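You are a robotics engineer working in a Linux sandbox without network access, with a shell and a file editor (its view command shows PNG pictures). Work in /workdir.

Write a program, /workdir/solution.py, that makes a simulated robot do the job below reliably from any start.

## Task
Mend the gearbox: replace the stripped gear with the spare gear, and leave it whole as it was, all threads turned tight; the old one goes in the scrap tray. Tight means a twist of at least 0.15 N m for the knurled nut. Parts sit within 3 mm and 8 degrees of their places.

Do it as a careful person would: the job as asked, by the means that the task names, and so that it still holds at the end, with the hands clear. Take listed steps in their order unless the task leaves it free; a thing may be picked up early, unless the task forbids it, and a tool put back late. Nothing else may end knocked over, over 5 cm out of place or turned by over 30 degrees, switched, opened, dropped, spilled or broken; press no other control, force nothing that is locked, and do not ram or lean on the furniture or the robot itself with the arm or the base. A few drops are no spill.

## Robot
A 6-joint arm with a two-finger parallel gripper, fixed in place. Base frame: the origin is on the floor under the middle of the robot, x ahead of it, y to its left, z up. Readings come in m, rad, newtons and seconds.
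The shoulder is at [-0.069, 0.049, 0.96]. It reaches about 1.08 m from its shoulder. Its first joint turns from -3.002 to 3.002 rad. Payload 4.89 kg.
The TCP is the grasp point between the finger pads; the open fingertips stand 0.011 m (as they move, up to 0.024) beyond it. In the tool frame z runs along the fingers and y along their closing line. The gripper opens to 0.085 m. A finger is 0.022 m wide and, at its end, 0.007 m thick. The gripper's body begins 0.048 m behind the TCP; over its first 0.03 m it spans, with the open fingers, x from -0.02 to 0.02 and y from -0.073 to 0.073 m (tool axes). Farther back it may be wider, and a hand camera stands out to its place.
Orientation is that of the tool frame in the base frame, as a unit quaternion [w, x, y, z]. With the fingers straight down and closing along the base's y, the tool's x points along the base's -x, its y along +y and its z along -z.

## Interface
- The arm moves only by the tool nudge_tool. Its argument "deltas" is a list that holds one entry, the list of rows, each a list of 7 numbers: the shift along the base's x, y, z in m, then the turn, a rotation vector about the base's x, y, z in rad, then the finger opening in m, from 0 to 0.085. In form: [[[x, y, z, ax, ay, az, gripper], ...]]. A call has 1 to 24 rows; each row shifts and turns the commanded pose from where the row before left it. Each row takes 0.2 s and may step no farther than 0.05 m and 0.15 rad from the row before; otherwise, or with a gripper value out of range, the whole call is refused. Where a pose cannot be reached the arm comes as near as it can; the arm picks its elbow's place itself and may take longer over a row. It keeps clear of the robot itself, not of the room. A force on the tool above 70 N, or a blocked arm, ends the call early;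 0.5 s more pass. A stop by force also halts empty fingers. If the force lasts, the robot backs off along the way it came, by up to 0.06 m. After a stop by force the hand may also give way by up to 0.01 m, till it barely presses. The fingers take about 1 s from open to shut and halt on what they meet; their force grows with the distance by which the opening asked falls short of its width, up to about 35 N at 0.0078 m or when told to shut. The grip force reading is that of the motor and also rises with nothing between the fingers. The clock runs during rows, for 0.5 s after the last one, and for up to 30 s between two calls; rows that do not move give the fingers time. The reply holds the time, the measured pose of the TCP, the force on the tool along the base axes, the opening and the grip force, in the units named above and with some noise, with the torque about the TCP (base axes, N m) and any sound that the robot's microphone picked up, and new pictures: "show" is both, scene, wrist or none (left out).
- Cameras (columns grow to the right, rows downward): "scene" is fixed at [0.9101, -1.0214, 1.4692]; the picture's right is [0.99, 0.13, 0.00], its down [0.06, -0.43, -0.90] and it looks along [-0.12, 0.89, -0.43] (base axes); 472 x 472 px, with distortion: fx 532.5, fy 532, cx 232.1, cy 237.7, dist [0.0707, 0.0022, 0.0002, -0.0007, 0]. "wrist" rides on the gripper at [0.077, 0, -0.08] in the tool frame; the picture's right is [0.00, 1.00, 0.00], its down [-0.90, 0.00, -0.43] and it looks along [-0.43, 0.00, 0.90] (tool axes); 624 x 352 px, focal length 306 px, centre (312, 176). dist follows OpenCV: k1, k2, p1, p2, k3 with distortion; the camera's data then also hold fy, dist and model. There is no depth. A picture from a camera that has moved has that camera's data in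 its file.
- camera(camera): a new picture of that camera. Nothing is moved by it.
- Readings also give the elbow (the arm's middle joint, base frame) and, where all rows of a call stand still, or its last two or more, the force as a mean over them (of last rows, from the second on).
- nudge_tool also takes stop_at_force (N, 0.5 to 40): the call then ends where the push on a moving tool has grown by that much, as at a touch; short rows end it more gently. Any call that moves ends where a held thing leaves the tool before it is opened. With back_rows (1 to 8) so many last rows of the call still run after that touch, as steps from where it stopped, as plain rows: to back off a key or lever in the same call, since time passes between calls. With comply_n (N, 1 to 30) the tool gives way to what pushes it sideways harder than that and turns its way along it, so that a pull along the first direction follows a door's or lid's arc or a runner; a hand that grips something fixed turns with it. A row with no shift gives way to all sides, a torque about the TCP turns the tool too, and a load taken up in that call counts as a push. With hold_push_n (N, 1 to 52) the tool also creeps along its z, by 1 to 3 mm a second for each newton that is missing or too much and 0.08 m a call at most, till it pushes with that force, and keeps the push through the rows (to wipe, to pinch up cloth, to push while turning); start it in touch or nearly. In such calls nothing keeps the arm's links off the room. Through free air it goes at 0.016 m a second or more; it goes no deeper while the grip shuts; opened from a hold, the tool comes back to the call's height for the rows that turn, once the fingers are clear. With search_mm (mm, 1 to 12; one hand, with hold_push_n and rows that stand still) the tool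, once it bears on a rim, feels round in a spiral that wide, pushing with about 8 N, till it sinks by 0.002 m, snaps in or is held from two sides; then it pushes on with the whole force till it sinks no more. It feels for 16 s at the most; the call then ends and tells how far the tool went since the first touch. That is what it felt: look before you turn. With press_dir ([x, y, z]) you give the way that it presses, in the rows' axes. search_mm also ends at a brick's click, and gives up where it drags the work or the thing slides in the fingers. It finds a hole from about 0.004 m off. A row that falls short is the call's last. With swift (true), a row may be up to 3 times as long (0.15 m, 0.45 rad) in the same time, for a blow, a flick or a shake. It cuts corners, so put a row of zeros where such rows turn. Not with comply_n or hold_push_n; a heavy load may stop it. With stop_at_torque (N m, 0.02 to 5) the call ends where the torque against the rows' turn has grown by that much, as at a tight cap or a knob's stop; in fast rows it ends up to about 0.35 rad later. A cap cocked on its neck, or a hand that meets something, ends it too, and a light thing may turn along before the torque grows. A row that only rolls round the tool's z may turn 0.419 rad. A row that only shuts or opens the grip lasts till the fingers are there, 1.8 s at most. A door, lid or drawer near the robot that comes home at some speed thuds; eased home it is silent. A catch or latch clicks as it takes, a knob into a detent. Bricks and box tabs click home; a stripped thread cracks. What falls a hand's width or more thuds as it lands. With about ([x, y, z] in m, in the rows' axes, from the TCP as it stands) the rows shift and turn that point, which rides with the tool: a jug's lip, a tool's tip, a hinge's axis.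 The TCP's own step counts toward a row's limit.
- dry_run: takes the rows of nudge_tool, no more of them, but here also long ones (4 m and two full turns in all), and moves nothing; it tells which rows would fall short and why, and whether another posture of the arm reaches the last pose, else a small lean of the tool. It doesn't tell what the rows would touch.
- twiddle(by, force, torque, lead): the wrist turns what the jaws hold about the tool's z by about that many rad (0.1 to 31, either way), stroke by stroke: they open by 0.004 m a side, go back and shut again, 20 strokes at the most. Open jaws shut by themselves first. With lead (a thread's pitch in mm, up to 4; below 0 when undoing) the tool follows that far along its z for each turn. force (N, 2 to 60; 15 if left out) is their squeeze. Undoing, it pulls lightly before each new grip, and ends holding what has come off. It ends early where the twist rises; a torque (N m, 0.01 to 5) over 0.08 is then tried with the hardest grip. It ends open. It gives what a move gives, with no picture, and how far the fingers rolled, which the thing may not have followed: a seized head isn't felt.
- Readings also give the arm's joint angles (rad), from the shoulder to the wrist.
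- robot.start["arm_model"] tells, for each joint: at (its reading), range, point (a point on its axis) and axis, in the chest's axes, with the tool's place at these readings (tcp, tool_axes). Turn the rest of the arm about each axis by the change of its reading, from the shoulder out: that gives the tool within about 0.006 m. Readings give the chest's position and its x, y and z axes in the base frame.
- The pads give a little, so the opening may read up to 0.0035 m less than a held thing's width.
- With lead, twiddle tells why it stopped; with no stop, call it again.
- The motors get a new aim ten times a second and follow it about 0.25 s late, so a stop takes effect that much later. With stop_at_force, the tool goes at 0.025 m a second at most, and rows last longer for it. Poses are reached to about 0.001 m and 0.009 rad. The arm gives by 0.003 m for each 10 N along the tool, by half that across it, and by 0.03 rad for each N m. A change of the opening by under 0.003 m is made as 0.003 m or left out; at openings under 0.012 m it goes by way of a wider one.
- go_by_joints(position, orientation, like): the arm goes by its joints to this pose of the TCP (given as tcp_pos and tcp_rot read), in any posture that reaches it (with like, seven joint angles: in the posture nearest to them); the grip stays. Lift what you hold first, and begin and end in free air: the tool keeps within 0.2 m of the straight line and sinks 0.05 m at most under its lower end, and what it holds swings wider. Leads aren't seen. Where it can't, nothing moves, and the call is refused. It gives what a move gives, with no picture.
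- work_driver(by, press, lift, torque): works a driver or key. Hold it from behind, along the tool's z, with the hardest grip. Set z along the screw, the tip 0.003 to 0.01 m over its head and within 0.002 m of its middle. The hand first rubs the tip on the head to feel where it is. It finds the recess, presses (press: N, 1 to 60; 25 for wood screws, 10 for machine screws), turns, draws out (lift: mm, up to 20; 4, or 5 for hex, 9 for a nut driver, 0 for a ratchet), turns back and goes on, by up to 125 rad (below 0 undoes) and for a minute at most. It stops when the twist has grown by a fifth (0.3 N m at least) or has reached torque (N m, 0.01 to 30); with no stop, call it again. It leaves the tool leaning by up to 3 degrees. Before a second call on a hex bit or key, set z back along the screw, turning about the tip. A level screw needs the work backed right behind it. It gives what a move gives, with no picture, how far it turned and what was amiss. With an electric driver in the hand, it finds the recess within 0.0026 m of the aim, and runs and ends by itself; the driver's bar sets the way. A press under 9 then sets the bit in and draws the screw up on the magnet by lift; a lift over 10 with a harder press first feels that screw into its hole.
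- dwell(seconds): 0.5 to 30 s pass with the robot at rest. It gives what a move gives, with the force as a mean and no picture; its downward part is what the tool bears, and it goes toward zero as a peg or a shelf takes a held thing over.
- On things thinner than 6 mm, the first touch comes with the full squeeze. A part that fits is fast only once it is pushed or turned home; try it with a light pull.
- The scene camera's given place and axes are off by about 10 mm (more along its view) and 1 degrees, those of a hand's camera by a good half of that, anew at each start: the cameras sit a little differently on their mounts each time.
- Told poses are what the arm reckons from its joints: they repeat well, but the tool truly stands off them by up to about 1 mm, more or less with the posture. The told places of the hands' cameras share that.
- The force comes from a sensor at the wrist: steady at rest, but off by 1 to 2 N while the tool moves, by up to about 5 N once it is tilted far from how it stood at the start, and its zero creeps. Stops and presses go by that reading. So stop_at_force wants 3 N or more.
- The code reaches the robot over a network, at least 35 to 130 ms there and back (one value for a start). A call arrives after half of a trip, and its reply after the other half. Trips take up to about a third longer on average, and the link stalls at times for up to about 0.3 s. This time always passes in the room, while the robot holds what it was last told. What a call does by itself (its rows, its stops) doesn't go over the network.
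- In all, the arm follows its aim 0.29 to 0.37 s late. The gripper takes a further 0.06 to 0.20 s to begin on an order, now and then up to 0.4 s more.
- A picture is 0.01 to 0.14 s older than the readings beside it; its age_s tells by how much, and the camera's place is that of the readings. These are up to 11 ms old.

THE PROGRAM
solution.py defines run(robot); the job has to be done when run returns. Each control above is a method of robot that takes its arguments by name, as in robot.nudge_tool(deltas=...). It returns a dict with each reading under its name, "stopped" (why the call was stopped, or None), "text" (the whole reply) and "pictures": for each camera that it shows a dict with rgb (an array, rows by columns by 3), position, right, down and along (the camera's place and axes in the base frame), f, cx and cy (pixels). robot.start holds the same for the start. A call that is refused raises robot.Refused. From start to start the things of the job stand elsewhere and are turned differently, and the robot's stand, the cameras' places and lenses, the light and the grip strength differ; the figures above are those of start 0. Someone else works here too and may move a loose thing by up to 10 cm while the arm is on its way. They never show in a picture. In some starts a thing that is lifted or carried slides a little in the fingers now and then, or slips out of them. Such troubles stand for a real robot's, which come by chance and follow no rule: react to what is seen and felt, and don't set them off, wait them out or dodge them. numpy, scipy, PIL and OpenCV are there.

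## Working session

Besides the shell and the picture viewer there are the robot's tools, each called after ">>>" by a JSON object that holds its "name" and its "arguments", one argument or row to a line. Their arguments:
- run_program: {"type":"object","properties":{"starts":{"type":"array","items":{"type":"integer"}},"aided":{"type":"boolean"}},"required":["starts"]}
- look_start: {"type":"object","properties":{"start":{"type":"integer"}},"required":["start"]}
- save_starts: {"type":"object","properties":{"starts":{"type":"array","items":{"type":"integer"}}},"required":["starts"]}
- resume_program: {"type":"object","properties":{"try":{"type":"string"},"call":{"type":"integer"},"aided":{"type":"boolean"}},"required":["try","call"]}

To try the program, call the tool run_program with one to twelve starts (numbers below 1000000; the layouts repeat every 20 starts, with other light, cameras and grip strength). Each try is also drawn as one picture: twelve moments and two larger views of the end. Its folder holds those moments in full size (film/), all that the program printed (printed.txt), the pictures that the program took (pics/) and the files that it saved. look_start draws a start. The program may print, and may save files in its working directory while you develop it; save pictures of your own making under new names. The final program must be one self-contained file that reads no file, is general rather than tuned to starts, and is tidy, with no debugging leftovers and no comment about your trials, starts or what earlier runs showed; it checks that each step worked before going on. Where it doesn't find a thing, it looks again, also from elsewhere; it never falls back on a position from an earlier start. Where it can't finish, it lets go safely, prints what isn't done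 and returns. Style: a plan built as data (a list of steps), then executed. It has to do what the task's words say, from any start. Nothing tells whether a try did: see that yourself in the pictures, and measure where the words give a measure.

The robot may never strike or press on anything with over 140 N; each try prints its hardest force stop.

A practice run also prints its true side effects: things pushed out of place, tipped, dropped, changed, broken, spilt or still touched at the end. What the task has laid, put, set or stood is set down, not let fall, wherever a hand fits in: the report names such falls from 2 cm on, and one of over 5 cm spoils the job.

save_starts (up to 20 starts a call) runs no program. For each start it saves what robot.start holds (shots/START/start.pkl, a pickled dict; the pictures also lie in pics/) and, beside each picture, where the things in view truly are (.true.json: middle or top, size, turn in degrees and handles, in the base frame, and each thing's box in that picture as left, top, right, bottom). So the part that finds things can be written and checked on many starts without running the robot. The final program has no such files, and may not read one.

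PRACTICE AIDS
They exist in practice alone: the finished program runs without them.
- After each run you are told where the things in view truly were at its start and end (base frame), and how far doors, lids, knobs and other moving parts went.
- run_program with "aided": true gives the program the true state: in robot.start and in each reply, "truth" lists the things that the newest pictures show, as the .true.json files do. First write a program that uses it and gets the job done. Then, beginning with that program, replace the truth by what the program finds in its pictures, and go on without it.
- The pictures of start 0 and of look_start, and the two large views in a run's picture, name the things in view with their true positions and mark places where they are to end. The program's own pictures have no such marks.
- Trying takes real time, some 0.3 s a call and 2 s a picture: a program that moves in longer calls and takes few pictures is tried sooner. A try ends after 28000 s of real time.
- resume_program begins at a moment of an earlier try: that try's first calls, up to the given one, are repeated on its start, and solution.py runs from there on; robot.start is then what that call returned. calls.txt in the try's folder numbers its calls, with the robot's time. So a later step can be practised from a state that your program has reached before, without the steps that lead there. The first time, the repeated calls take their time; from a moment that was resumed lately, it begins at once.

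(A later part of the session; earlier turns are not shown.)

```bash
cd /workdir && ls && cat build.sh && wc -l src/*.py && cat src/g_plan.py
```

```text
build.sh
dev.py
devhooks.py
ds.sh
ev.sh
lib_explore.py
old
pics
runs
sabotage.py
shots
show.py
solution.py
src
start0
sub.py
t1.py
t10.py
t11.py
t12.py
t13.py
t14.py
t15.py
t16.py
t17.py
t18.py
t19.py
t2.py
t20.py
t21.py
t22.py
t23.py
t24.py
t25.py
t26.py
t27.py
t28.py
t29.py
t3.py
t30.py
t31.py
t32.py
t33.py
t34.py
t4.py
t5.py
t6.py
t7.py
t8.py
t9.py
tmp
topview.py
#!/bin/bash
# usage: build.sh [dev]
cd /workdir
python - "$@" <<'PY'
import glob,sys
s='\n\n\n'.join(open(f).read().strip('\n') for f in sorted(glob.glob('src/[a-z]_*.py')))+'\n'
if 'dev' in sys.argv: s+=open('devhooks.py').read()
for a in sys.argv[1:]:
    if a.endswith('.py'): s+='\n'+open(a).read()
open('solution.py','w').write(s); compile(s,'solution.py','exec'); print(len(s.split('\n')),'lines')
PY
   76 src/a_poses.py
  124 src/b_shapes.py
  101 src/c_things.py
  349 src/d_pictures.py
  136 src/e_arm.py
  616 src/f_job.py
   41 src/g_plan.py
 1443 total
# ----------------------------------------------------------------------------- plan

PLAN = [
    ('find the gearbox, the spare gear and the scrap tray', Job.survey),
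    ('unscrew the first nut', Job.remove, 'first nut'),
    ('unscrew the second nut', Job.remove, 'second nut'),
    ('lift off the bridge', Job.remove, 'bridge'),
    ('put the stripped gear in the scrap tray', Job.scrap, 'stripped gear'),
    ('put the spare gear on the axle', Job.fit_part, 'spare gear'),
    ('put the bridge back', Job.fit_part, 'bridge'),
    ('screw the first nut tight', Job.screw_on, 'first nut'),
    ('screw the second nut tight', Job.screw_on, 'second nut'),
    ('take the hand away', Job.withdraw),
]
TRIES = 8


def carry_out(job, words, action, *names):
    """Does one step, starting it afresh after a setback; tells whether it got done."""
    parts = [job.things[name] for name in names]
    for attempt in range(TRIES):
        try:
            if attempt:
                job.recover(*parts)
            action(job, *parts)
            return True
        except (Setback, job.arm.robot.Refused) as trouble:
            print(f'Trying to {words}: {trouble}.')
            if isinstance(trouble, Lost):
                break
    return False


def run(robot):
    job = Job(robot)
    for done, step in enumerate(PLAN):
        if not carry_out(job, *step):
            carry_out(job, *PLAN[-1])
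            print('Not done:', '; '.join(words for words, *_ in PLAN[done:]) + '.')
            return
    print('The gearbox is mended.')
```

```bash
cd /workdir && cat src/f_job.py
```

```text
# ------------------------------------------------------------------------------ job

CLEAR = 0.1  # what is carried at this height over the bench passes over the gearbox
SLACK = 0.014  # how much wider than a part the fingers open
TIGHT = 0.2  # N m, with a margin for the sensor
# How the hand may lean when it puts something down; the camera keeps it from leaning far one way.
LEANS = np.array([turn(0, pitch, roll) for roll in (0, 0.5, -0.5) for pitch in np.arange(-0.5, 1.0, 0.01)])


def righting(kind, grip):
    """The hand's attitude that brings what it holds upright, or else to a tilt from which it will not fall back."""
    tilts = np.arccos(np.clip(LEANS[:, 2] @ grip[:, 2], -1, 1))
    aim = kind.halfway if tilts.min() > 1.6 else 0.0
    return LEANS[np.argmax(np.cos(tilts - aim) - 0.5 * np.abs(LEANS[:, 2, 1]))]


@dataclass(eq=False)
class Thing:
    name: str
    kind: Kind
    seat: np.ndarray = None  # its place in the gearbox
    pin_top: float = 0.0  # the top of the pins that it slides over
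    fitted: bool = False
    stands: float = 0.0  # how high over the bench it may stand, if not on it
    pose: Pose = None  # where it was last seen lying
    astray: bool = False  # whether it has fallen from there, so that it may lie any way up

    @property
    def opening(self):
        """How wide the fingers open for it; if it has fallen, they take it across its widest part."""
        return (2 * self.kind.shape.solids[0].half[1] if self.astray else self.kind.width) + SLACK

    @property
    def watched(self):
        """Whether it matters just how it sits in the fingers."""
        return not self.astray and self.kind is not STRIPPED_GEAR

    def lose(self, near):
        self.fitted, self.astray, self.pose = False, True, near


class Job:
    """What is known of the bench, and the steps that are done on it."""

    def __init__(self, robot):
        self.arm = Arm(robot)
        self.things = {thing.name: thing for thing in (
            Thing('first nut', NUT, np.array([STUD, 0, NUT_SEAT]), STUD_TOP, fitted=True),
            Thing('second nut', NUT, np.array([-STUD, 0, NUT_SEAT]), STUD_TOP, fitted=True),
            Thing('bridge', BRIDGE, BRIDGE_SEAT * UP, STUD_TOP, fitted=True),
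            Thing('stripped gear', STRIPPED_GEAR, GEAR_SEAT * UP, AXLE_TOP, fitted=True),
            Thing('spare gear', SPARE_GEAR, GEAR_SEAT * UP, AXLE_TOP, stands=BLOCK_TOP),
            Thing('scrap tray', TRAY))}
        self.gearbox, self.bench, self.bench_map = None, BENCH, None
        self.bumps = []  # poses of the hand at which its fingers met something
        self.held, self.grip = None, None  # the part in the fingers and its pose in the hand's frame
        self.gripped = None  # where its bores showed when it was gripped
        self.mount, self.gain, self.reach = np.zeros(6), None, None
        scene = robot.start['pictures']['scene']
        eye, along = np.array(scene['position']), np.array(scene['along'])
        self.ahead = bearing(eye + along * min((BENCH - eye[2]) / min(along[2], -0.01), 1.5))

    # What is known

    def assembly(self):
        """The gearbox as it looks with the parts that are on it now."""
        kind = CASING
        for part in self.things.values():
            if part.fitted:
                kind = replace(kind, shape=kind.shape.joined(part.kind.shape, part.seat))
                if part.kind is BRIDGE:
                    kind = replace(kind, tint=BRIDGE.tint, marks=BRIDGE.marks + part.seat)
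        return kind

    def known(self, but=None):
        """The pose and shape of each thing that is known to stand on the bench."""
        loose = [(thing.pose, thing.kind.bulk or thing.kind.shape) for thing in self.things.values()
                 if thing.pose and not thing.astray and thing not in (but, self.held)]
        return [(self.gearbox, self.assembly().shape), *loose]

    def any_astray(self):
        return any(thing.astray for thing in self.things.values())

    def along(self, quarters=0):
        """The yaw of a hand that faces along the gearbox, or a quarter turn from that, and away from the robot."""
        ahead = bearing(self.gearbox.p)
        return ahead + wrap(self.gearbox.yaw + quarters * PI / 2 - ahead, PI)

    # Looking

    def look(self):
        """Takes a picture, and notes from it how the held part sits and where the bench is free."""
        picture, arm = self.arm.picture(), self.arm
        if self.gain is None:
            rgb = np.asarray(picture['rgb'], float).reshape(-1, 3)
            orange = (rgb[:, 0] > 1.25 * rgb[:, 1]) & (rgb[:, 1] > 1.3 * rgb[:, 2])
            self.gain = WOOD / np.median(rgb[orange], 0) if orange.mean() > 0.15 else None
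        view = View(picture, self.mount, 1.0 if self.gain is None else self.gain)
        view.screen(arm.hand, fingers(arm.width))
        if self.held:
            if self.held.watched:
                self.check_grip(view)
            view.screen(arm.hand @ self.grip, self.held.kind.shape)
        if self.bench_map and not self.any_astray():
            self.bench_map.note(view, self.known())
        return view

    def check_grip(self, view):
        kind, hand = self.held.kind, self.arm.hand
        pose = locate(view, replace(kind, tint=whatever, sure=0.06), [hand @ self.grip], 0.006)
        if not pose:
            raise Setback(f'the {self.held.name} does not sit right in the fingers')
        self.grip, pixels = hand.inverse() @ pose, view.project(pose(kind.shape.mouths))
        if self.gripped is None:
            self.gripped = pixels
        if np.abs(pixels - self.gripped).max() > 3:
            raise Setback(f'the {self.held.name} has slid in the fingers')

    def look_from(self, hand):
        self.travel(hand)
        return self.look()

    def outlooks(self, last):
        """Poses from which to search: over where a thing was last, then over the whole bench."""
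        if last:
            towards = self.gearbox.p - last.p
            middle = last.p + towards * min(0.08 / max(np.linalg.norm(towards), 0.01), 1)
            yield level(at_height(middle - 0.12 * heading(bearing(middle)), self.bench + 0.24), bearing(middle))
        for swing, out in ((0, 0.76), (0.35, 0.72), (-0.35, 0.68), (0, 0.6), (0.8, 0.68), (-0.8, 0.68)):
            way = self.ahead + swing
            yield Pose(at_height(out * heading(way), self.bench + 0.36), turn(way, -0.1))

    def search(self, name, kind, last, heights, shun=()):
        """Looks for a thing from one outlook after another, with the hand empty."""
        if self.held:
            self.put_aside()
        self.arm.opening = WIDE
        for outlook in self.outlooks(last):
            view = self.look_from(outlook)
            height = view.camera.p[2] - self.bench
            middle = view.camera([0, 0, height / -view.camera.R[2, 2]])
            guesses = [level(middle + z * UP, last.yaw if last else 0.0) for z in heights]
            pose = locate(view, kind, guesses, height, PI, 0.004, shun)
            if pose and apart(pose.p, self.arm.axis) < FARTHEST:
                return pose
        raise Setback(f'the {name} is nowhere to be seen')

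    def sight_gearbox(self, hand_of):
        """Measures the gearbox from the pose that hand_of gives; if it has been moved, finds it first."""
        held = self.held
        for _ in range(3):
            view = self.look_from(hand_of())
            pose = locate(view, self.assembly(), [self.gearbox], 0.012)
            if pose and apart(pose.p, self.gearbox.p) < 0.008:
                self.gearbox = pose
                return view
            pose = pose or self.search('gearbox', self.assembly(), self.gearbox, [0])
            self.gearbox = level(at_height(pose.p, self.bench), pose.yaw)
            if held is not self.held:
                break
        raise Setback('the gearbox is not where it was')

    def sight_thing(self, thing, hand_of):
        """Finds a loose thing from beside the pose that hand_of gives."""
        held, last, heights = self.held, thing.pose, {0, thing.stands}
        shun = [other.pose.p if other.pose else self.gearbox(other.seat) for other in self.things.values()
                if other is not thing and other.kind is thing.kind]
        for _ in range(3):
            hand = hand_of()
            view = self.look_from(hand.moved(0.05 * np.sign(hand.inverse()(self.gearbox.p)[1]) * hand.R[:, 1]))
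            rests = [Pose(at_height(thing.pose.p, self.bench + z), thing.pose.R) for z in heights]
            pose = locate(view, thing.kind, rests, 0.02, 0.1, 0.003, shun)
            if pose:
                thing.pose = pose
                return view
            shun.append(thing.pose.p)
            thing.pose, thing.astray = last, thing.seat is not None
            thing.pose, thing.astray = self.search(thing.name, thing.kind, last, heights, shun), False
            if held is not self.held:
                break
        raise Setback(f'the {thing.name} is not where it was')

    def look_round(self, place):
        """Pictures of a place on the bench from three sides; the hand shuns tall things by keeping to the gearbox."""
        views, clearance = [], self.bench_map.room(self.known())
        self.arm.opening = 0.07
        for swing in (0, -1.2, 1.2):
            away = bearing(place - self.gearbox.p + 0.2 * heading(self.ahead))
            hand = level(place, away + swing) @ level([-0.03, 0, 0.2])
            line = np.linspace(hand.p, at_height(self.gearbox.p, hand.p[2]), 25)
            free = clearance(line[:, None] + self.body(WIDE) @ hand.R.T) > 0.01
            views.append(self.look_from(Pose(line[free.argmax() if free.any() else -1], hand.R)))
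            self.bench_map.discount(views[-1], self.known())
        return views

    def hunt(self, part):
        """Finds a part that has fallen, by looking at one place after another."""
        start = at_height(part.pose.p, self.bench)
        places, visited = [start, *start + around(0.11, 0), *start + around(0.2, 0) @ turn(PI / 6)], []
        score, pose = part.kind.plain, None
        while places and len(visited) < 20:
            visited.append(places[0])
            for rival, found in discover(self.look_round(places[0]), part.kind, places[0], self.bench_map):
                score, pose = ranked([(score, pose), (rival - 0.5 * apart(found.p, start), found)])[0]
            leads = [at_height(pose.p, self.bench)] if pose else []
            leads += places if score < 1.25 * part.kind.plain else []
            places = [lead for lead in leads if all(apart(lead, other) > 0.05 for other in visited)
                      and self.arm.stretch(level(lead)) < self.reach + 0.05]
        if not pose:
            raise Lost(f'the {part.name} is nowhere to be seen')
        if part.kind.period and pose.R[:, 0] @ part.pose.R[:, 0] < 0:
            pose = pose @ level(0 * UP, part.kind.period)
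        part.pose = pose
        stands = pose.tilt < 0.3 and min(abs(self.bench + z - pose.p[2]) for z in (0, part.stands)) < 0.004
        if stands and all(apart(bump.p, pose.p) > 0.03 for bump in self.bumps):
            part.astray, part.pose = False, level(pose.p, pose.yaw)
        elif part.kind is NUT and np.linalg.norm(pose.p - self.gearbox(at_height(part.seat, THREAD_TOP))) < 0.006:
            part.astray, part.pose, part.fitted = False, None, True

    def calibrate(self):
        """Learns how the camera sits on the hand by looking at the gearbox from several sides."""
        kind, across = self.assembly(), self.along(1)
        start, views, pixels = self.gearbox, [], []

        def misses(x):
            for view in views:
                view.set_mount(x[4:])
            places = start.changed([*x[:3], 0, 0, x[3]])(kind.shape.mouths)
            return np.concatenate([(view.project(places) - seen).ravel() for view, seen in zip(views, pixels)] +
                                  [0.3 * x[4:] / MOUNT_LOOSE, [0.3 * (start.p[2] + x[2] - BENCH) / 0.002]])

        for shift, height, quarters, lean in ((0, 0.2, 0, 0), (0, 0.13, 0, 0), (0, 0.13, 1, 0), (0.05, 0.13, 0, 0.3),
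                                              (0, 0.13, -1, 0), (-0.05, 0.13, 0, 0)):
            view = self.look_from(Pose(self.gearbox([shift, 0, height]), turn(across + quarters * PI / 2, -lean)))
            pose = locate(view, kind, [self.gearbox.moved(z * UP) for z in (0, 0.006, -0.006)], 0.03, 0.04, 0.005)
            if not pose:
                raise Setback('the gearbox does not show clearly')
            views.append(view)
            pixels.append(view.project(pose(kind.shape.mouths)))
            x = least_squares(misses, np.zeros(10), x_scale=0.01).x
            self.gearbox, self.mount = start.changed([*x[:3], 0, 0, x[3]]), x[4:]
        self.gearbox, share = fit(views, kind.shape, self.gearbox, play(kind, 0.002), self.mount)
        if share < 0.6:
            raise Setback('the pictures of the gearbox do not agree')
        self.bench = self.gearbox.p[2]
        return views

    # Choosing poses for the hand

    def body(self, opening):
        """Points on the hand, on what it holds and on the camera's line of sight to that, in the hand's frame."""
        held = [self.grip(self.held.kind.shape.corners)] if self.held else []
        return np.concatenate([fingers(opening).corners, PALM.corners, SIGHT, *held])

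    def awkwardness(self, hand, body, clearance):
        """A cost for a pose of the hand that is near things, far out or twisted; hand.p may hold many places."""
        points, too_low = body @ hand.R.T, False
        if hand.tilt > 0.6:
            forearm = self.arm.forearm(hand.R, self.ahead)
            points, too_low = np.vstack([points, forearm]), forearm[:, 2].min() < 0.04
        gap = clearance(hand.p[..., None, :] + points)
        twist = np.abs(wrap(hand.yaw - np.arctan2(hand.p[..., 1], hand.p[..., 0])))
        return (15 * np.maximum(0.018 - gap, 0) + 100 * np.maximum(0.004 - gap, 0) + 0.03 * twist +
                100 * np.maximum(self.arm.stretch(hand) - self.reach, 0) + 10 * (twist > 2.6) + 10 * too_low)

    def hand_on(self, kind, place, yaw, lean=0.0):
        """The hand's pose for holding a part that stands at the place."""
        corner = Pose(place + kind.tips * UP - (FINGER - 0.016 * lean) * heading(yaw), turn(yaw, -lean))
        return corner.changed([FINGER, 0, TIP, 0, 0, 0])

    def hand_for(self, place, yaw):
        """The hand's pose that puts the held part level at the place; yaw is the hand's."""
        return level(place, yaw + self.grip.yaw) @ self.grip.inverse()

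    def upright_grips(self, part):
        """Poses of the hand for picking up a part that stands upright, each with a cost."""
        pose, kind = part.pose, part.kind
        for yaw in pose.yaw + np.array([0, PI]) if kind.period else bearing(pose.p) + np.arange(-9, 10) * PI / 12:
            for lean in np.arange(0, 0.5, 0.04):
                yield self.hand_on(kind, pose.p, yaw, lean), lean

    def righting_grips(self, part):
< truncated lines 283-292 >
...        grip = attitude.T @ pose.R
            left = 0 if kind is STRIPPED_GEAR else Pose(pose.p, righting(kind, grip) @ grip).tilt
            cost = 0.3 * abs(lean) + 0.5 * left + 2 * abs(axis @ attitude[:, 1])
            for off, aside in product(np.linspace(-1, 1, 7), (0, 0.004, -0.004)):
                middle = pose(core.middle) + off * max(core.half[0] - 0.014, 0.005) * way
                depth = min((middle[2] - floor - FINGER * abs(math.sin(lean))) / math.cos(lean), 0.005)
                yield Pose(middle, attitude) @ level([0, aside, TIP - depth]), cost + 0.12 * abs(off) + 20 * abs(aside)

    def best_grip(self, part):
        """The hand's pose for picking up a part, within reach and clear of other things."""
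        def cost(hand, own):
            bumps = [bump for bump in self.bumps if abs(wrap(hand.yaw - bump.yaw, PI)) < 0.3]
            return own + self.awkwardness(hand, body, clearance) + sum(
                40 * max(0.012 - apart(hand(-TIP * UP), bump(-TIP * UP)), 0) for bump in bumps)

        itself = [(part.pose.moved(-UP), shape) for shape in (part.kind.shape, BLOCK)]
        body, clearance = self.body(part.opening), self.bench_map.room(self.known(part) + itself)
        grips = self.righting_grips(part) if part.astray else self.upright_grips(part)
        for hand, _ in sorted(grips, key=lambda grip: cost(*grip))[:12]:
            if self.arm.reaches(hand.moved(0.035 * UP)):
                return hand
        raise Setback(f'the {part.name} is out of reach')

    def free_spot(self):
        """The nearest good pose of the hand for putting down what it holds, as upright as that can be."""
        arm, clearance = self.arm, self.bench_map.room(self.known())
        attitude = righting(self.held.kind, self.grip.R)
        body, places = self.body(arm.width + SLACK), self.bench_map.places[::3, ::3].reshape(-1, 3)
        places = places[(clearance(places[:, None]) > 0.01) & (arm.stretch(level(places)) < self.reach + 0.1)]
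        may_roll = 6 * self.held.astray * np.maximum(0.045 - clearance(places[:, None]), 0)
        places = places - (body @ attitude[2]).min() * UP
        choices = []
        for yaw in self.along() + np.arange(-12, 12) * PI / 12:
            hands = Pose(places, turn(yaw) @ attitude)
            way = np.linalg.norm(places - arm.hand.p, axis=1) + 0.03 * abs(wrap(yaw - arm.hand.yaw))
            far_out = 5 * np.maximum(arm.stretch(hands) + 0.02 + 0.02 * hands.tilt - self.reach, 0)
            cost = self.awkwardness(hands, body[::3], clearance) + way + far_out + may_roll
            choices.append((cost.min(), Pose(places[cost.argmin()], hands.R)))
        return min(choices, key=lambda choice: choice[0])[1]

    # Moving parts

    def travel(self, hand):
        body = self.body(self.arm.width)
        hang = max(TIP, -(body @ hand.R[2]).min(), -(body @ self.arm.hand.R[2]).min())
        self.arm.travel(hand, self.bench + CLEAR + hang + 0.04 * self.any_astray())

    def height(self):
        """How high over the bench the held part's underside is."""
        return self.arm.hand(self.grip.p)[2] - self.bench

    def reach_round(self, part, pose, hand):
        """Brings the open fingers down beside a part that lies at the pose, as far as they go."""
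        arm = self.arm
        arm.opening = part.opening
        if arm.feel(hand.moved(0.03 * UP)) or arm.feel(hand):
            if arm.hand.p[2] - TIP > pose(part.kind.shape.corners)[:, 2].max() - 0.004:
                self.bumps.append(arm.hand)
                part.astray = not part.fitted
                raise Setback('the fingers met something on the way down')
            hand = Pose(at_height(hand.p, max(hand.p[2], arm.hand.p[2] + 0.001)), hand.R)
        arm.settle(hand, 0.0005)

    def lift(self, part, pose, rise):
        """Grips a part that lies at the pose and draws it straight up."""
        arm = self.arm
        arm.shut(None if part.astray else part.kind.width)
        grip = arm.hand.inverse() @ pose
        self.held, self.grip, self.gripped = part, Pose(grip.p * [1, 0, 1], grip.R), None
        try:
            if part.watched:
                self.look()
            if arm.feel(arm.hand.moved(rise * UP), 0.003, 8):
                raise Setback(f'the {part.name} sticks')
        except Setback:
            if arm.holding:
                self.let_go()
            raise
        part.fitted = False

    def let_go(self):
        """Opens the fingers and draws them up and away from the part."""
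        self.arm.open(self.arm.width + SLACK)
        self.held = None
        self.travel(self.arm.hand)

    def take_out(self, part):
        """Takes a part off the gearbox."""
        def hand_of():
            return self.hand_on(part.kind, self.gearbox(part.seat), self.along(part.kind is NUT))

        self.sight_gearbox(hand_of)
        pose = self.gearbox @ level(part.seat)
        self.reach_round(part, pose, hand_of())
        if part.kind is NUT:
            self.unscrew(part)
            pose = level(self.arm.hand.p - (TIP + NUT.tips) * UP)
        self.lift(part, pose, self.bench + part.pin_top + 0.004 - pose.p[2])

    def pick_up(self, part):
        """Picks up a part that lies loose."""
        def hand_of():
            self.arm.opening = 0.06
            return self.best_grip(part)

        first = self.sight_thing(part, hand_of)
        grip = part.pose.inverse() @ hand_of()
        over = (part.pose @ grip).moved(0.035 * UP)
        self.travel(over)
        if self.arm.feel(over):
            raise Setback('the hand met something on the way down')
        second = self.look()
        pose = locate(second, part.kind, [part.pose], 0.012, 0.05, 0.003)
        pose, share = triangulate([first, second], part.kind, [part.pose, pose]) if pose else (None, 0)
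        if share < 0.5:
            raise Setback(f'the {part.name} is no longer where it was')
        part.pose = pose
        self.reach_round(part, pose, pose @ grip)
        self.lift(part, pose, 0.026 if part.stands > 0.003 else 0.005)

    def pick_up_fallen(self, part):
        hand = self.best_grip(part)
        self.travel(hand)
        self.reach_round(part, part.pose, hand)
        self.lift(part, part.pose, 0.026)

    def take(self, part):
        """Takes a part from wherever it is. One that has fallen is turned upright first, unless it is scrap."""
        for _ in range(6):
            if part.astray:
                self.hunt(part)
            method = self.pick_up_fallen if part.astray else self.take_out if part.fitted else self.pick_up
            method(part)
            if not part.astray or part.kind is STRIPPED_GEAR:
                return
            self.put_aside()
        raise Setback(f'the {part.name} does not stand up')

    def set_down(self, hand):
        """Lowers the held part until it stands, as it should with the hand at that pose; tells whether it did."""
        arm, part = self.arm, self.held
        doubt = 0.007 if part.watched else 0.015
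        self.travel(hand)
        touched = arm.feel(hand.moved((doubt + 0.005) * UP)) or arm.feel(hand.moved(-doubt * UP), 0.0012)
        if not touched or arm.hand.p[2] > hand.p[2] + doubt:
            return False
        pose = hand @ self.grip
        part.pose, part.stands = level(pose.p, pose.yaw), 0.0
        self.let_go()
        return True

    def put_aside(self):
        for _ in range(4):
            hand = self.free_spot()
            if self.set_down(hand):
                return
            self.bench_map.blocks.append((level(at_height(hand.p, self.bench)), BLOCK))
        raise Setback('there is no free place on the bench')

    def slide_on(self, rest):
        """Lowers the held part over its pins until it rests at that height."""
        def hand_at(height, shift=0.0):
            return self.hand_for(self.gearbox(at_height(part.seat, height)) + shift,
                                 self.gearbox.yaw - self.grip.yaw if part.kind.period else yaw)

        arm, part = self.arm, self.held
        yaw = self.along(part.kind is NUT)
        aside = self.sight_gearbox(lambda: hand_at(CLEAR).changed([0, 0.04, 0, 0, 0, 0]))
        above = self.look_from(hand_at(CLEAR))
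        gearbox, share = fit([aside, above], self.assembly().shape, self.gearbox, play(CASING))
        if share < 0.55:
            raise Setback('the gearbox is no longer where it was')
        self.gearbox = gearbox
        arm.feel(hand_at(part.pin_top + 0.008))
        for shift in [0.0, *around(0.0014, 0)]:
            arm.settle(hand_at(part.pin_top + 0.0025, shift))
            if self.work_down(rest):
                return
            arm.feel(arm.hand.moved((part.pin_top + 0.0025 - self.height()) * UP), 0.003, 8)
        raise Setback(f'the {part.name} does not go on')

    def work_down(self, rest):
        """Lets the held part sink on its pins, rocking a gear until its teeth mesh; tells whether it got down."""
        arm, part = self.arm, self.held
        for twist in (0.07, -0.14, 0.21, -0.25) * 2 if part.kind is SPARE_GEAR else (0, 0):
            arm.feel(arm.hand.moved((rest - 0.003 - self.height()) * UP), 0.0012)
            if self.height() < rest + 0.0018:
                return True
            if self.height() > part.pin_top - 0.0015:
                break
            arm.feel(arm.hand.moved(0.001 * UP))
            arm.roll_by(twist)
        return False

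    # Screwing

    def stroke(self, place, way, **guard):
        """Turns a nut that stands at the place as far as the wrist rolls; way is 1 to tighten and -1 to undo."""
        arm = self.arm
        arm.roll_by(-way * ROLL - arm.roll)
        arm.settle(self.hand_on(NUT, place, arm.hand.yaw), 0.0007)
        arm.shut(NUT.width)
        stopped = arm.roll_by(way * ROLL - arm.roll, PITCH, **guard)
        arm.open(NUT.width + 0.01)
        return stopped

    def unscrew(self, nut):
        """Undoes the nut that the fingers stand round, and ends holding it."""
        for height in np.arange(NUT_SEAT, THREAD_TOP - PITCH / 2, PITCH * ROLL / PI):
            self.stroke(self.gearbox(at_height(nut.seat, height)), -1)
        self.arm.roll_by(ROLL - 0.5 - self.arm.roll)
        for _ in range(3):
            if 'come off' in self.arm.twiddle(by=-31, force=20, torque=0.6, lead=-1000 * PITCH):
                return
        raise Setback(f'the {nut.name} does not come off')

    def run_down(self, nut):
        """Turns a nut that stands on its stud until it meets the bridge."""
        for count in range(11):
            height = max(THREAD_TOP - count * PITCH * ROLL / PI, NUT_SEAT)
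            if self.stroke(self.gearbox(at_height(nut.seat, height)), 1, stop_at_torque=0.12) and count > 3:
                return
        raise Setback(f'the {nut.name} does not take the thread')

    def tighten(self):
        """Twists the nut between the fingers in small steps until it is felt to be tight."""
        arm = self.arm
        for _ in range(3):
            arm.roll_by(-1.0 - arm.roll)
            slack = arm.twist
            arm.shut(NUT.width)
            for _ in range(15):
                arm.roll_by(0.06)
                if arm.twist - slack >= TIGHT:
                    return
            arm.open(NUT.width + 0.01)
            arm.twiddle(by=6, force=30, torque=0.3, lead=1000 * PITCH)
        raise Setback('the nut does not get tight')

    # The steps of the plan

    def survey(self):
        self.gearbox, self.mount, self.bench_map = None, np.zeros(6), None
        self.gearbox = self.search('gearbox', self.assembly(), None, [0])
        self.ahead = bearing(self.gearbox.p)
        views = self.calibrate()
        for thing in self.things.values():
            if not thing.fitted:
                thing.pose = self.search(thing.name, thing.kind, None, {0, thing.stands})
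        self.bench_map = BenchMap(self.gearbox.p)
        self.bench_map.blocks.append((level(at_height(self.things['spare gear'].pose.p, self.bench)), BLOCK))
        for view in views:
            self.bench_map.note(view, self.known())
        self.look()
        self.look_from(level(at_height(self.gearbox.p - 0.15 * heading(self.ahead), self.bench + 0.28), self.ahead))
        far_out = level(at_height(heading(self.ahead), self.bench + 0.08), self.ahead)
        self.reach = self.arm.stretch(self.arm.drawn_in(far_out))

    def remove(self, part):
        self.take(part)
        self.put_aside()
        if not locate(self.look(), part.kind, [part.pose], 0.01):
            raise Setback(f'the {part.name} does not lie where it was put')

    def scrap(self, part):
        def hand_of():
            hang = -self.body(self.arm.width)[:, 2].min()
            return level(at_height(tray.pose.p, self.bench + TRAY_FLOOR + hang), bearing(tray.pose.p))

        tray = self.things['scrap tray']
        self.take(part)
        self.sight_thing(tray, lambda: hand_of().changed([-0.02, 0, 0.12, 0, 0, 0]))
        if not self.set_down(hand_of()):
            raise Setback('the gear met something over the tray')
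        part.stands = TRAY_FLOOR
        if not locate(self.look(), part.kind, [part.pose], 0.02):
            part.lose(part.pose)
            self.hunt(part)
        if apart(part.pose.p, tray.pose.p) > 0.045:
            raise Setback(f'the {part.name} does not lie in the tray')
        part.astray = False

    def fit_part(self, part):
        self.take(part)
        self.slide_on(part.seat[2])
        part.fitted, part.pose = True, None
        self.let_go()
        if not self.seated(part):
            part.lose(self.gearbox)
            raise Setback(f'the {part.name} does not sit in its place')

    def screw_on(self, nut):
        self.take(nut)
        self.slide_on(THREAD_TOP)
        nut.fitted, nut.pose, self.held = True, None, None
        self.arm.open(NUT.width + 0.01)
        self.run_down(nut)
        self.tighten()
        self.let_go()
        if not self.seated(nut):
            raise Setback(f'the {nut.name} does not sit on the bridge')

    def seated(self, part):
        """Whether the part shows in its place on the gearbox."""
        view = self.sight_gearbox(lambda: level(self.gearbox(part.seat), self.along(part.kind is NUT)))
        seat = level(self.gearbox(part.seat), self.gearbox.yaw)
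        pose = locate(view, part.kind, [seat], 0.005)
        return pose is not None and apart(pose.p, seat.p) < 0.002

    def withdraw(self):
        self.recover()
        self.arm.opening = WIDE
        self.look_from(next(self.outlooks(None)))

    def recover(self, part=None):
        """Gets the hand empty and clear. If its fingers have shut on nothing, the part has fallen."""
        arm = self.arm
        if self.held and arm.holding:
            self.put_aside()
            return
        if self.held:
            self.held.lose(arm.hand @ self.grip)
        elif part and arm.width < EMPTY:
            part.lose(Pose(arm.hand.p, (part.pose or self.gearbox).R))
        self.let_go()
```

```bash
cd /workdir && cat src/e_arm.py && cat src/c_things.py && cat src/a_poses.py
```

```text
# ------------------------------------------------------------------------------ arm

TIP, FINGER = 0.0235, 0.011  # the fingertips' reach beyond the TCP in a grip, and half their width
WRIST = 0.242  # from the TCP up to the wrist's joints
FARTHEST = 1.08  # from the first axis
WIDE, EMPTY = 0.085, 0.006  # the fingers' widest opening, and one at which they hold no part
ROLL = 2.8  # how far the wrist may roll either way
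STILL = np.zeros((1, 6))


class Setback(Exception):
    """Something did not work out; the step may be tried again."""


class Lost(Setback):
    """A part is gone, so that trying again is of no use."""


class Arm:
    """The arm. The hand's frame lies at the TCP, with z up the fingers and x away from the camera."""

    def __init__(self, robot):
        self.robot, self.opening, self.holding = robot, WIDE, False
        self.axis = np.array(robot.start['arm_model']['point'][0])
        self.read(robot.start)

    def read(self, reply):
        w, x, y, z = reply['tcp_rot']
        self.hand = Pose(np.array(reply['tcp_pos']), Rotation.from_quat([x, y, z, w]).as_matrix() * [-1, 1, -1])
        self.swing, *_, self.roll = reply['joint angles']
        self.width, self.twist = reply['width'], reply['ft_torque'][2]
        if self.holding and (self.width < EMPTY or 'left the tool' in str(reply['stopped'])):
            self.holding = False
            raise Setback('it slipped out of the fingers')
        return reply

    def deltas(self, rows):
        """Rows as the robot takes them, rounded so that the roundings do not add up."""
        rounded = np.diff(np.cumsum(rows, 0).round(4), axis=0, prepend=0).round(4)
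        return [[row + [min(round(self.opening, 4), WIDE)] for row in rounded.tolist()]]

    def send(self, rows, **guard):
        """Runs the rows and tells whether the guard ended them."""
        for first in range(0, len(rows), 24):
            stopped = self.read(self.robot.nudge_tool(deltas=self.deltas(rows[first:first + 24]), **guard))['stopped']
            if stopped and not guard:
                raise Setback(f'the arm was held up ({stopped})')
            if stopped:
                return True
        return False

    def route(self, goals, step, spin=0.14):
        """Rows that lead in straight lines through the goals, with the wrist turning the way that it can."""
        def wound(pose, roll=0.0):
            near = self.swing - roll + wrap(bearing(pose.p) - bearing(self.hand.p))
            lean = Rotation.from_matrix(pose.R @ turn(-pose.yaw)).as_rotvec()
            return np.array([*pose.p, near + wrap(pose.yaw - near), *lean])

        stops, legs = [wound(self.hand, self.roll), *map(wound, goals)], []
        for start, end in zip(stops, stops[1:]):
            way = end - start
            count = math.ceil(max(np.linalg.norm(way[:3]) / step, np.linalg.norm(way[3:]) / spin, 1))
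            line = np.linspace(start, end, count + 1)
            turns = Rotation.from_rotvec(line[:, 4:]) * Rotation.from_euler('z', line[:, 3:4])
            legs += [np.hstack([np.diff(line[:, :3], axis=0), (turns[1:] * turns[:-1].inv()).as_rotvec()]), STILL]
        return np.vstack(legs[:-1])

    def reaches(self, pose):
        """Whether the hand gets there with a little to spare."""
        rows = self.route([pose.moved(0.006 * heading(bearing(pose.p)))], 1.0, 1.0)
        return 'would fall short' not in self.robot.dry_run(deltas=self.deltas(rows))

    def stretch(self, pose):
        """How far out the wrist is from the arm's first axis."""
        return np.linalg.norm((pose(WRIST * UP) - self.axis)[..., :2], axis=-1)

    def forearm(self, attitude, swing):
        """Points under the wrist's joints and the forearm's end, measured from the TCP."""
        left = heading(swing + PI / 2)
        back = np.cross(attitude[:, 2], left)
        back *= 0.1 / np.linalg.norm(back)
        joints = WRIST * attitude[:, 2] + np.array([0 * back, back, back - 0.127 * left])
        return (joints[:, None] + around(0.05, -0.05)).reshape(-1, 3)

    def drawn_in(self, pose):
        """The pose, or if that is too far away, one nearer to the robot."""
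        for _ in range(30):
            if self.reaches(pose):
                return pose
            pose = pose.moved(-0.006 * heading(bearing(pose.p)))
        raise Setback('it is out of reach')

    def travel(self, goal, clear):
        """Goes to the goal, or to over it, without crossing anything below the height clear."""
        goals = [self.hand, goal] if self.hand.p[2] < clear - 0.003 else [goal]
        goals = [self.drawn_in(pose.moved(max(clear - pose.p[2], 0) * UP)) for pose in goals]
        self.send(self.route(goals, 0.022 if self.holding else 0.04))

    def feel(self, goal, step=0.005, force=4):
        """Goes slowly towards the goal and tells whether it touched something on the way."""
        return self.send(self.route([goal], step, 0.05), stop_at_force=force)

    def settle(self, goal, within=0.0003):
        """Takes out what is left of the way to a pose close by."""
        for _ in range(5):
            off = goal.inverse() @ self.hand
            if apart(goal.p, self.hand.p) < within and abs(off.p[2]) < 2 * within and abs(off.yaw) < 25 * within:
                return
            self.send(self.route([goal], 0.005))

    def roll_by(self, angle, pitch=0.0, **guard):
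        """Rolls the wrist, clockwise from above, and follows a thread of that pitch."""
        count = math.ceil(abs(angle) / 0.41 + 1e-6)
        down = -self.hand.R[:, 2]
        return self.send(np.tile(np.concatenate([down * pitch / (2 * PI), down]) * angle / count, (count, 1)), **guard)

    def open(self, opening):
        self.holding, self.opening = False, opening
        self.send(STILL)

    def shut(self, width):
        """Shuts the fingers on something of that width, or of any if none is given."""
        self.open(0.0)
        if self.width < EMPTY or width and abs(self.width - width) > 0.003:
            raise Setback('the fingers did not shut on it')
        self.holding = True

    def twiddle(self, **options):
        """Has the wrist work a nut by itself and tells why it stopped."""
        self.holding = False
        stopped = self.read(self.robot.twiddle(**options))['stopped']
        self.opening = self.width
        return str(stopped)

    def picture(self):
        return self.read(self.robot.nudge_tool(deltas=self.deltas(STILL), show='wrist'))['pictures']['wrist']
# --------------------------------------------------------------------------- things

BENCH = 0.75
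WOOD = np.array([175.0, 113.0, 60.0])  # pictures are balanced so that the bench has this colour

# The gearbox, measured from the middle of its underside.
STUD, AXLE = 0.066, 0.027
GEAR_SEAT, BRIDGE_SEAT, NUT_SEAT = 0.038, 0.061, 0.069
AXLE_TOP, STUD_TOP, THREAD_TOP = 0.065, 0.078, 0.074
PITCH = 0.0008
BLOCK_TOP, TRAY_FLOOR = 0.01, 0.004


def wooden(r, g, b):
    return (g > 0.52 * r) & (g < 0.76 * r) & (b > 0.25 * g) & (b < 0.8 * g)


def glaring(r, g, b):
    return (r > 170) & (g >= 0.76 * r) & (g < r) & (b > 0.6 * g) & (b < g)


def white(r, g, b):
    return (r > 130) & (b > 0.72 * r) & (b < 1.15 * r)


def blue(r, g, b):
    return (b > 1.3 * r) & (b > 1.1 * g) & (b > 70)


def red(r, g, b):
    return (r > 1.6 * g) & (b > 0.7 * g) & (r > 90)


def brass(r, g, b):
    yellow = b * r < g * (1.6 * g - 0.65 * r)
    gleam = (g > 0.9 * r) & (b < 0.9 * g) & (r > 200)
    return (yellow | gleam) & (g < 1.1 * r)


def brown(r, g, b):
    return (g > 0.5 * r) & (g < 0.85 * r) & (b < g)


def dusky(r, g, b):
    return brown(r, g, b) & (r < 0.8 * cv2.medianBlur(np.uint8(np.minimum(r, 255)), 101))


def whatever(r, g, b):
    return r >= 0


def grey(r, g, b):
    return (b > 0.8 * r) & (b < 1.3 * r)


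@dataclass
class Kind:
    """How a kind of thing is known in a picture, and how it is held."""
    shape: Shape
    tint: callable
    marks: list  # points that show its tint
    period: float = 0.0  # the turn after which it looks the same; none if it is round
    sure: float = 0.17  # the least match with a picture that counts
    plain: float = 0.8  # the least resemblance that counts, for one that has fallen
    aslant: callable = None  # a more telling tint for one that lies on a slant
    halfway: float = PI / 2  # a tilt at which it rests, between upside down and upright
    tips: float = 0.0  # the fingertips' height over its underside
    width: float = 0.0  # its width between the fingers
    bulk: Shape = None  # the room that it takes up, if its shape does not tell


def around(radius, z):
    return np.array([radius * heading(angle) + z * UP for angle in np.arange(6) * PI / 3])


CASING = Kind(Shape([slab(0.1699, 0.0958, 0.0045, 0.0072, colour=TO_WOOD),
                     slab(0.1498, 0.0555, 0.0335, 0.0376, colour=TO_WOOD),
                     slab(0.12, 0.045, 0.006, 0.034, weight=0),
                     *(rod(0.0023, BRIDGE_SEAT, STUD_TOP, x) for x in (STUD, -STUD)),
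                     *(rod(0.005, GEAR_SEAT, BRIDGE_SEAT, x, weight=0) for x in (STUD, -STUD)),
                     *(rod(radius, GEAR_SEAT, top, x, weight=0) for x in (AXLE, -AXLE)
                       for radius, top in ((0.0195, 0.05), (0.008, 0.06)))]),
              grey, [(x, way * y, z) for x in (-0.055, 0.055) for way in (1, -1)
                     for y, z in ((0.022, 0.0376), (0.043, 0.0072))], PI, sure=0.18)
BRIDGE = Kind(Shape([slab(0.152, 0.026, 0, 0.008)],
                    [((x, 0, 0.008), 0.00205, TO_BLUE) for x in (-AXLE, 0, AXLE)] +
                    [((x, 0, 0.008), 0.003, TO_BLUE) for x in (-STUD, STUD)]),
              blue, [(x, y, 0.008) for x in (-0.045, -0.02, 0.02, 0.045) for y in (-0.007, 0.007)], PI,
              sure=0.25, tips=0.0013, width=0.026)
NUT = Kind(Shape([rod(0.01185, 0.005, 0.015), rod(0.007, 0, 0.005)],
                 [((0, 0, z), 0.0026, TO_LIGHT) for z in (0.015, 0)]),
           brass, around(0.006, 0.011), plain=0.42, tips=0.002, width=0.0235)
SPARE_GEAR = Kind(Shape([rod(0.0195, 0.006, 0.0125, toothed=True), rod(0.0075, 0, 0.006, toothed=True),
                         rod(0.008, 0.0125, 0.022)], [((0, 0, z), 0.002, TO_LIGHT) for z in (0.022, 0)]),
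                  white, around(0.013, 0.01), halfway=2.44, tips=0.014, width=0.0157)
STRIPPED_GEAR = replace(SPARE_GEAR, tint=brown, plain=0.33, aslant=dusky)
TRAY = Kind(Shape([slab(0.097, 0.097, 0.022, 0.024)]), red, around(0.035, 0.014), PI / 2, sure=0.25,
            bulk=Shape([slab(0.097, 0.097, 0, TRAY_FLOOR)] +
                       [slab(0.097, 0.004, 0, 0.024, y=side) for side in (0.047, -0.047)] +
                       [slab(0.004, 0.097, 0, 0.024, x=side) for side in (0.047, -0.047)]))
BLOCK = Shape([rod(0.037, 0, BLOCK_TOP)])
"""Mend the gearbox: swap its stripped gear for the spare and screw it together again."""
import math
from dataclasses import dataclass, field, replace
from functools import cached_property
from itertools import product

import cv2
import numpy as np
from scipy import ndimage
from scipy.optimize import least_squares
from scipy.spatial.transform import Rotation

UP = np.array([0.0, 0.0, 1.0])
PI = math.pi


# ---------------------------------------------------------------------------- poses

def turn(yaw, pitch=0.0, roll=0.0):
    """Rotation matrix: roll about x, then pitch about y, then yaw about z."""
    return Rotation.from_euler('xyz', [roll, pitch, yaw]).as_matrix()


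def heading(angle):
    return np.array([math.cos(angle), math.sin(angle), 0.0])


def bearing(way):
    return math.atan2(way[1], way[0])


def wrap(angle, period=2 * PI):
    return (angle + period / 2) % period - period / 2


def apart(a, b):
    """Distance between two points as seen from above."""
    return math.hypot(a[0] - b[0], a[1] - b[1])


def at_height(point, z):
    return np.array([point[0], point[1], z], float)


@dataclass
class Pose:
    p: np.ndarray
    R: np.ndarray

    def __call__(self, points):
        return np.asarray(points, float) @ self.R.T + self.p

    def __matmul__(self, other):
        return Pose(self(other.p), self.R @ other.R)

    def inverse(self):
        return Pose(-self.R.T @ self.p, self.R.T)

    def moved(self, shift):
        return Pose(self.p + shift, self.R)

    def changed(self, six):
        """This pose shifted along and turned about its own axes."""
        return self @ Pose(np.array(six[:3], float), Rotation.from_rotvec(six[3:6]).as_matrix())

    @property
    def yaw(self):
        return math.atan2(-self.R[0, 1], self.R[1, 1])

    @property
    def tilt(self):
        return math.acos(np.clip(self.R[2, 2], -1, 1))


def level(p, yaw=0.0):
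    return Pose(np.array(p, float), turn(yaw))
```

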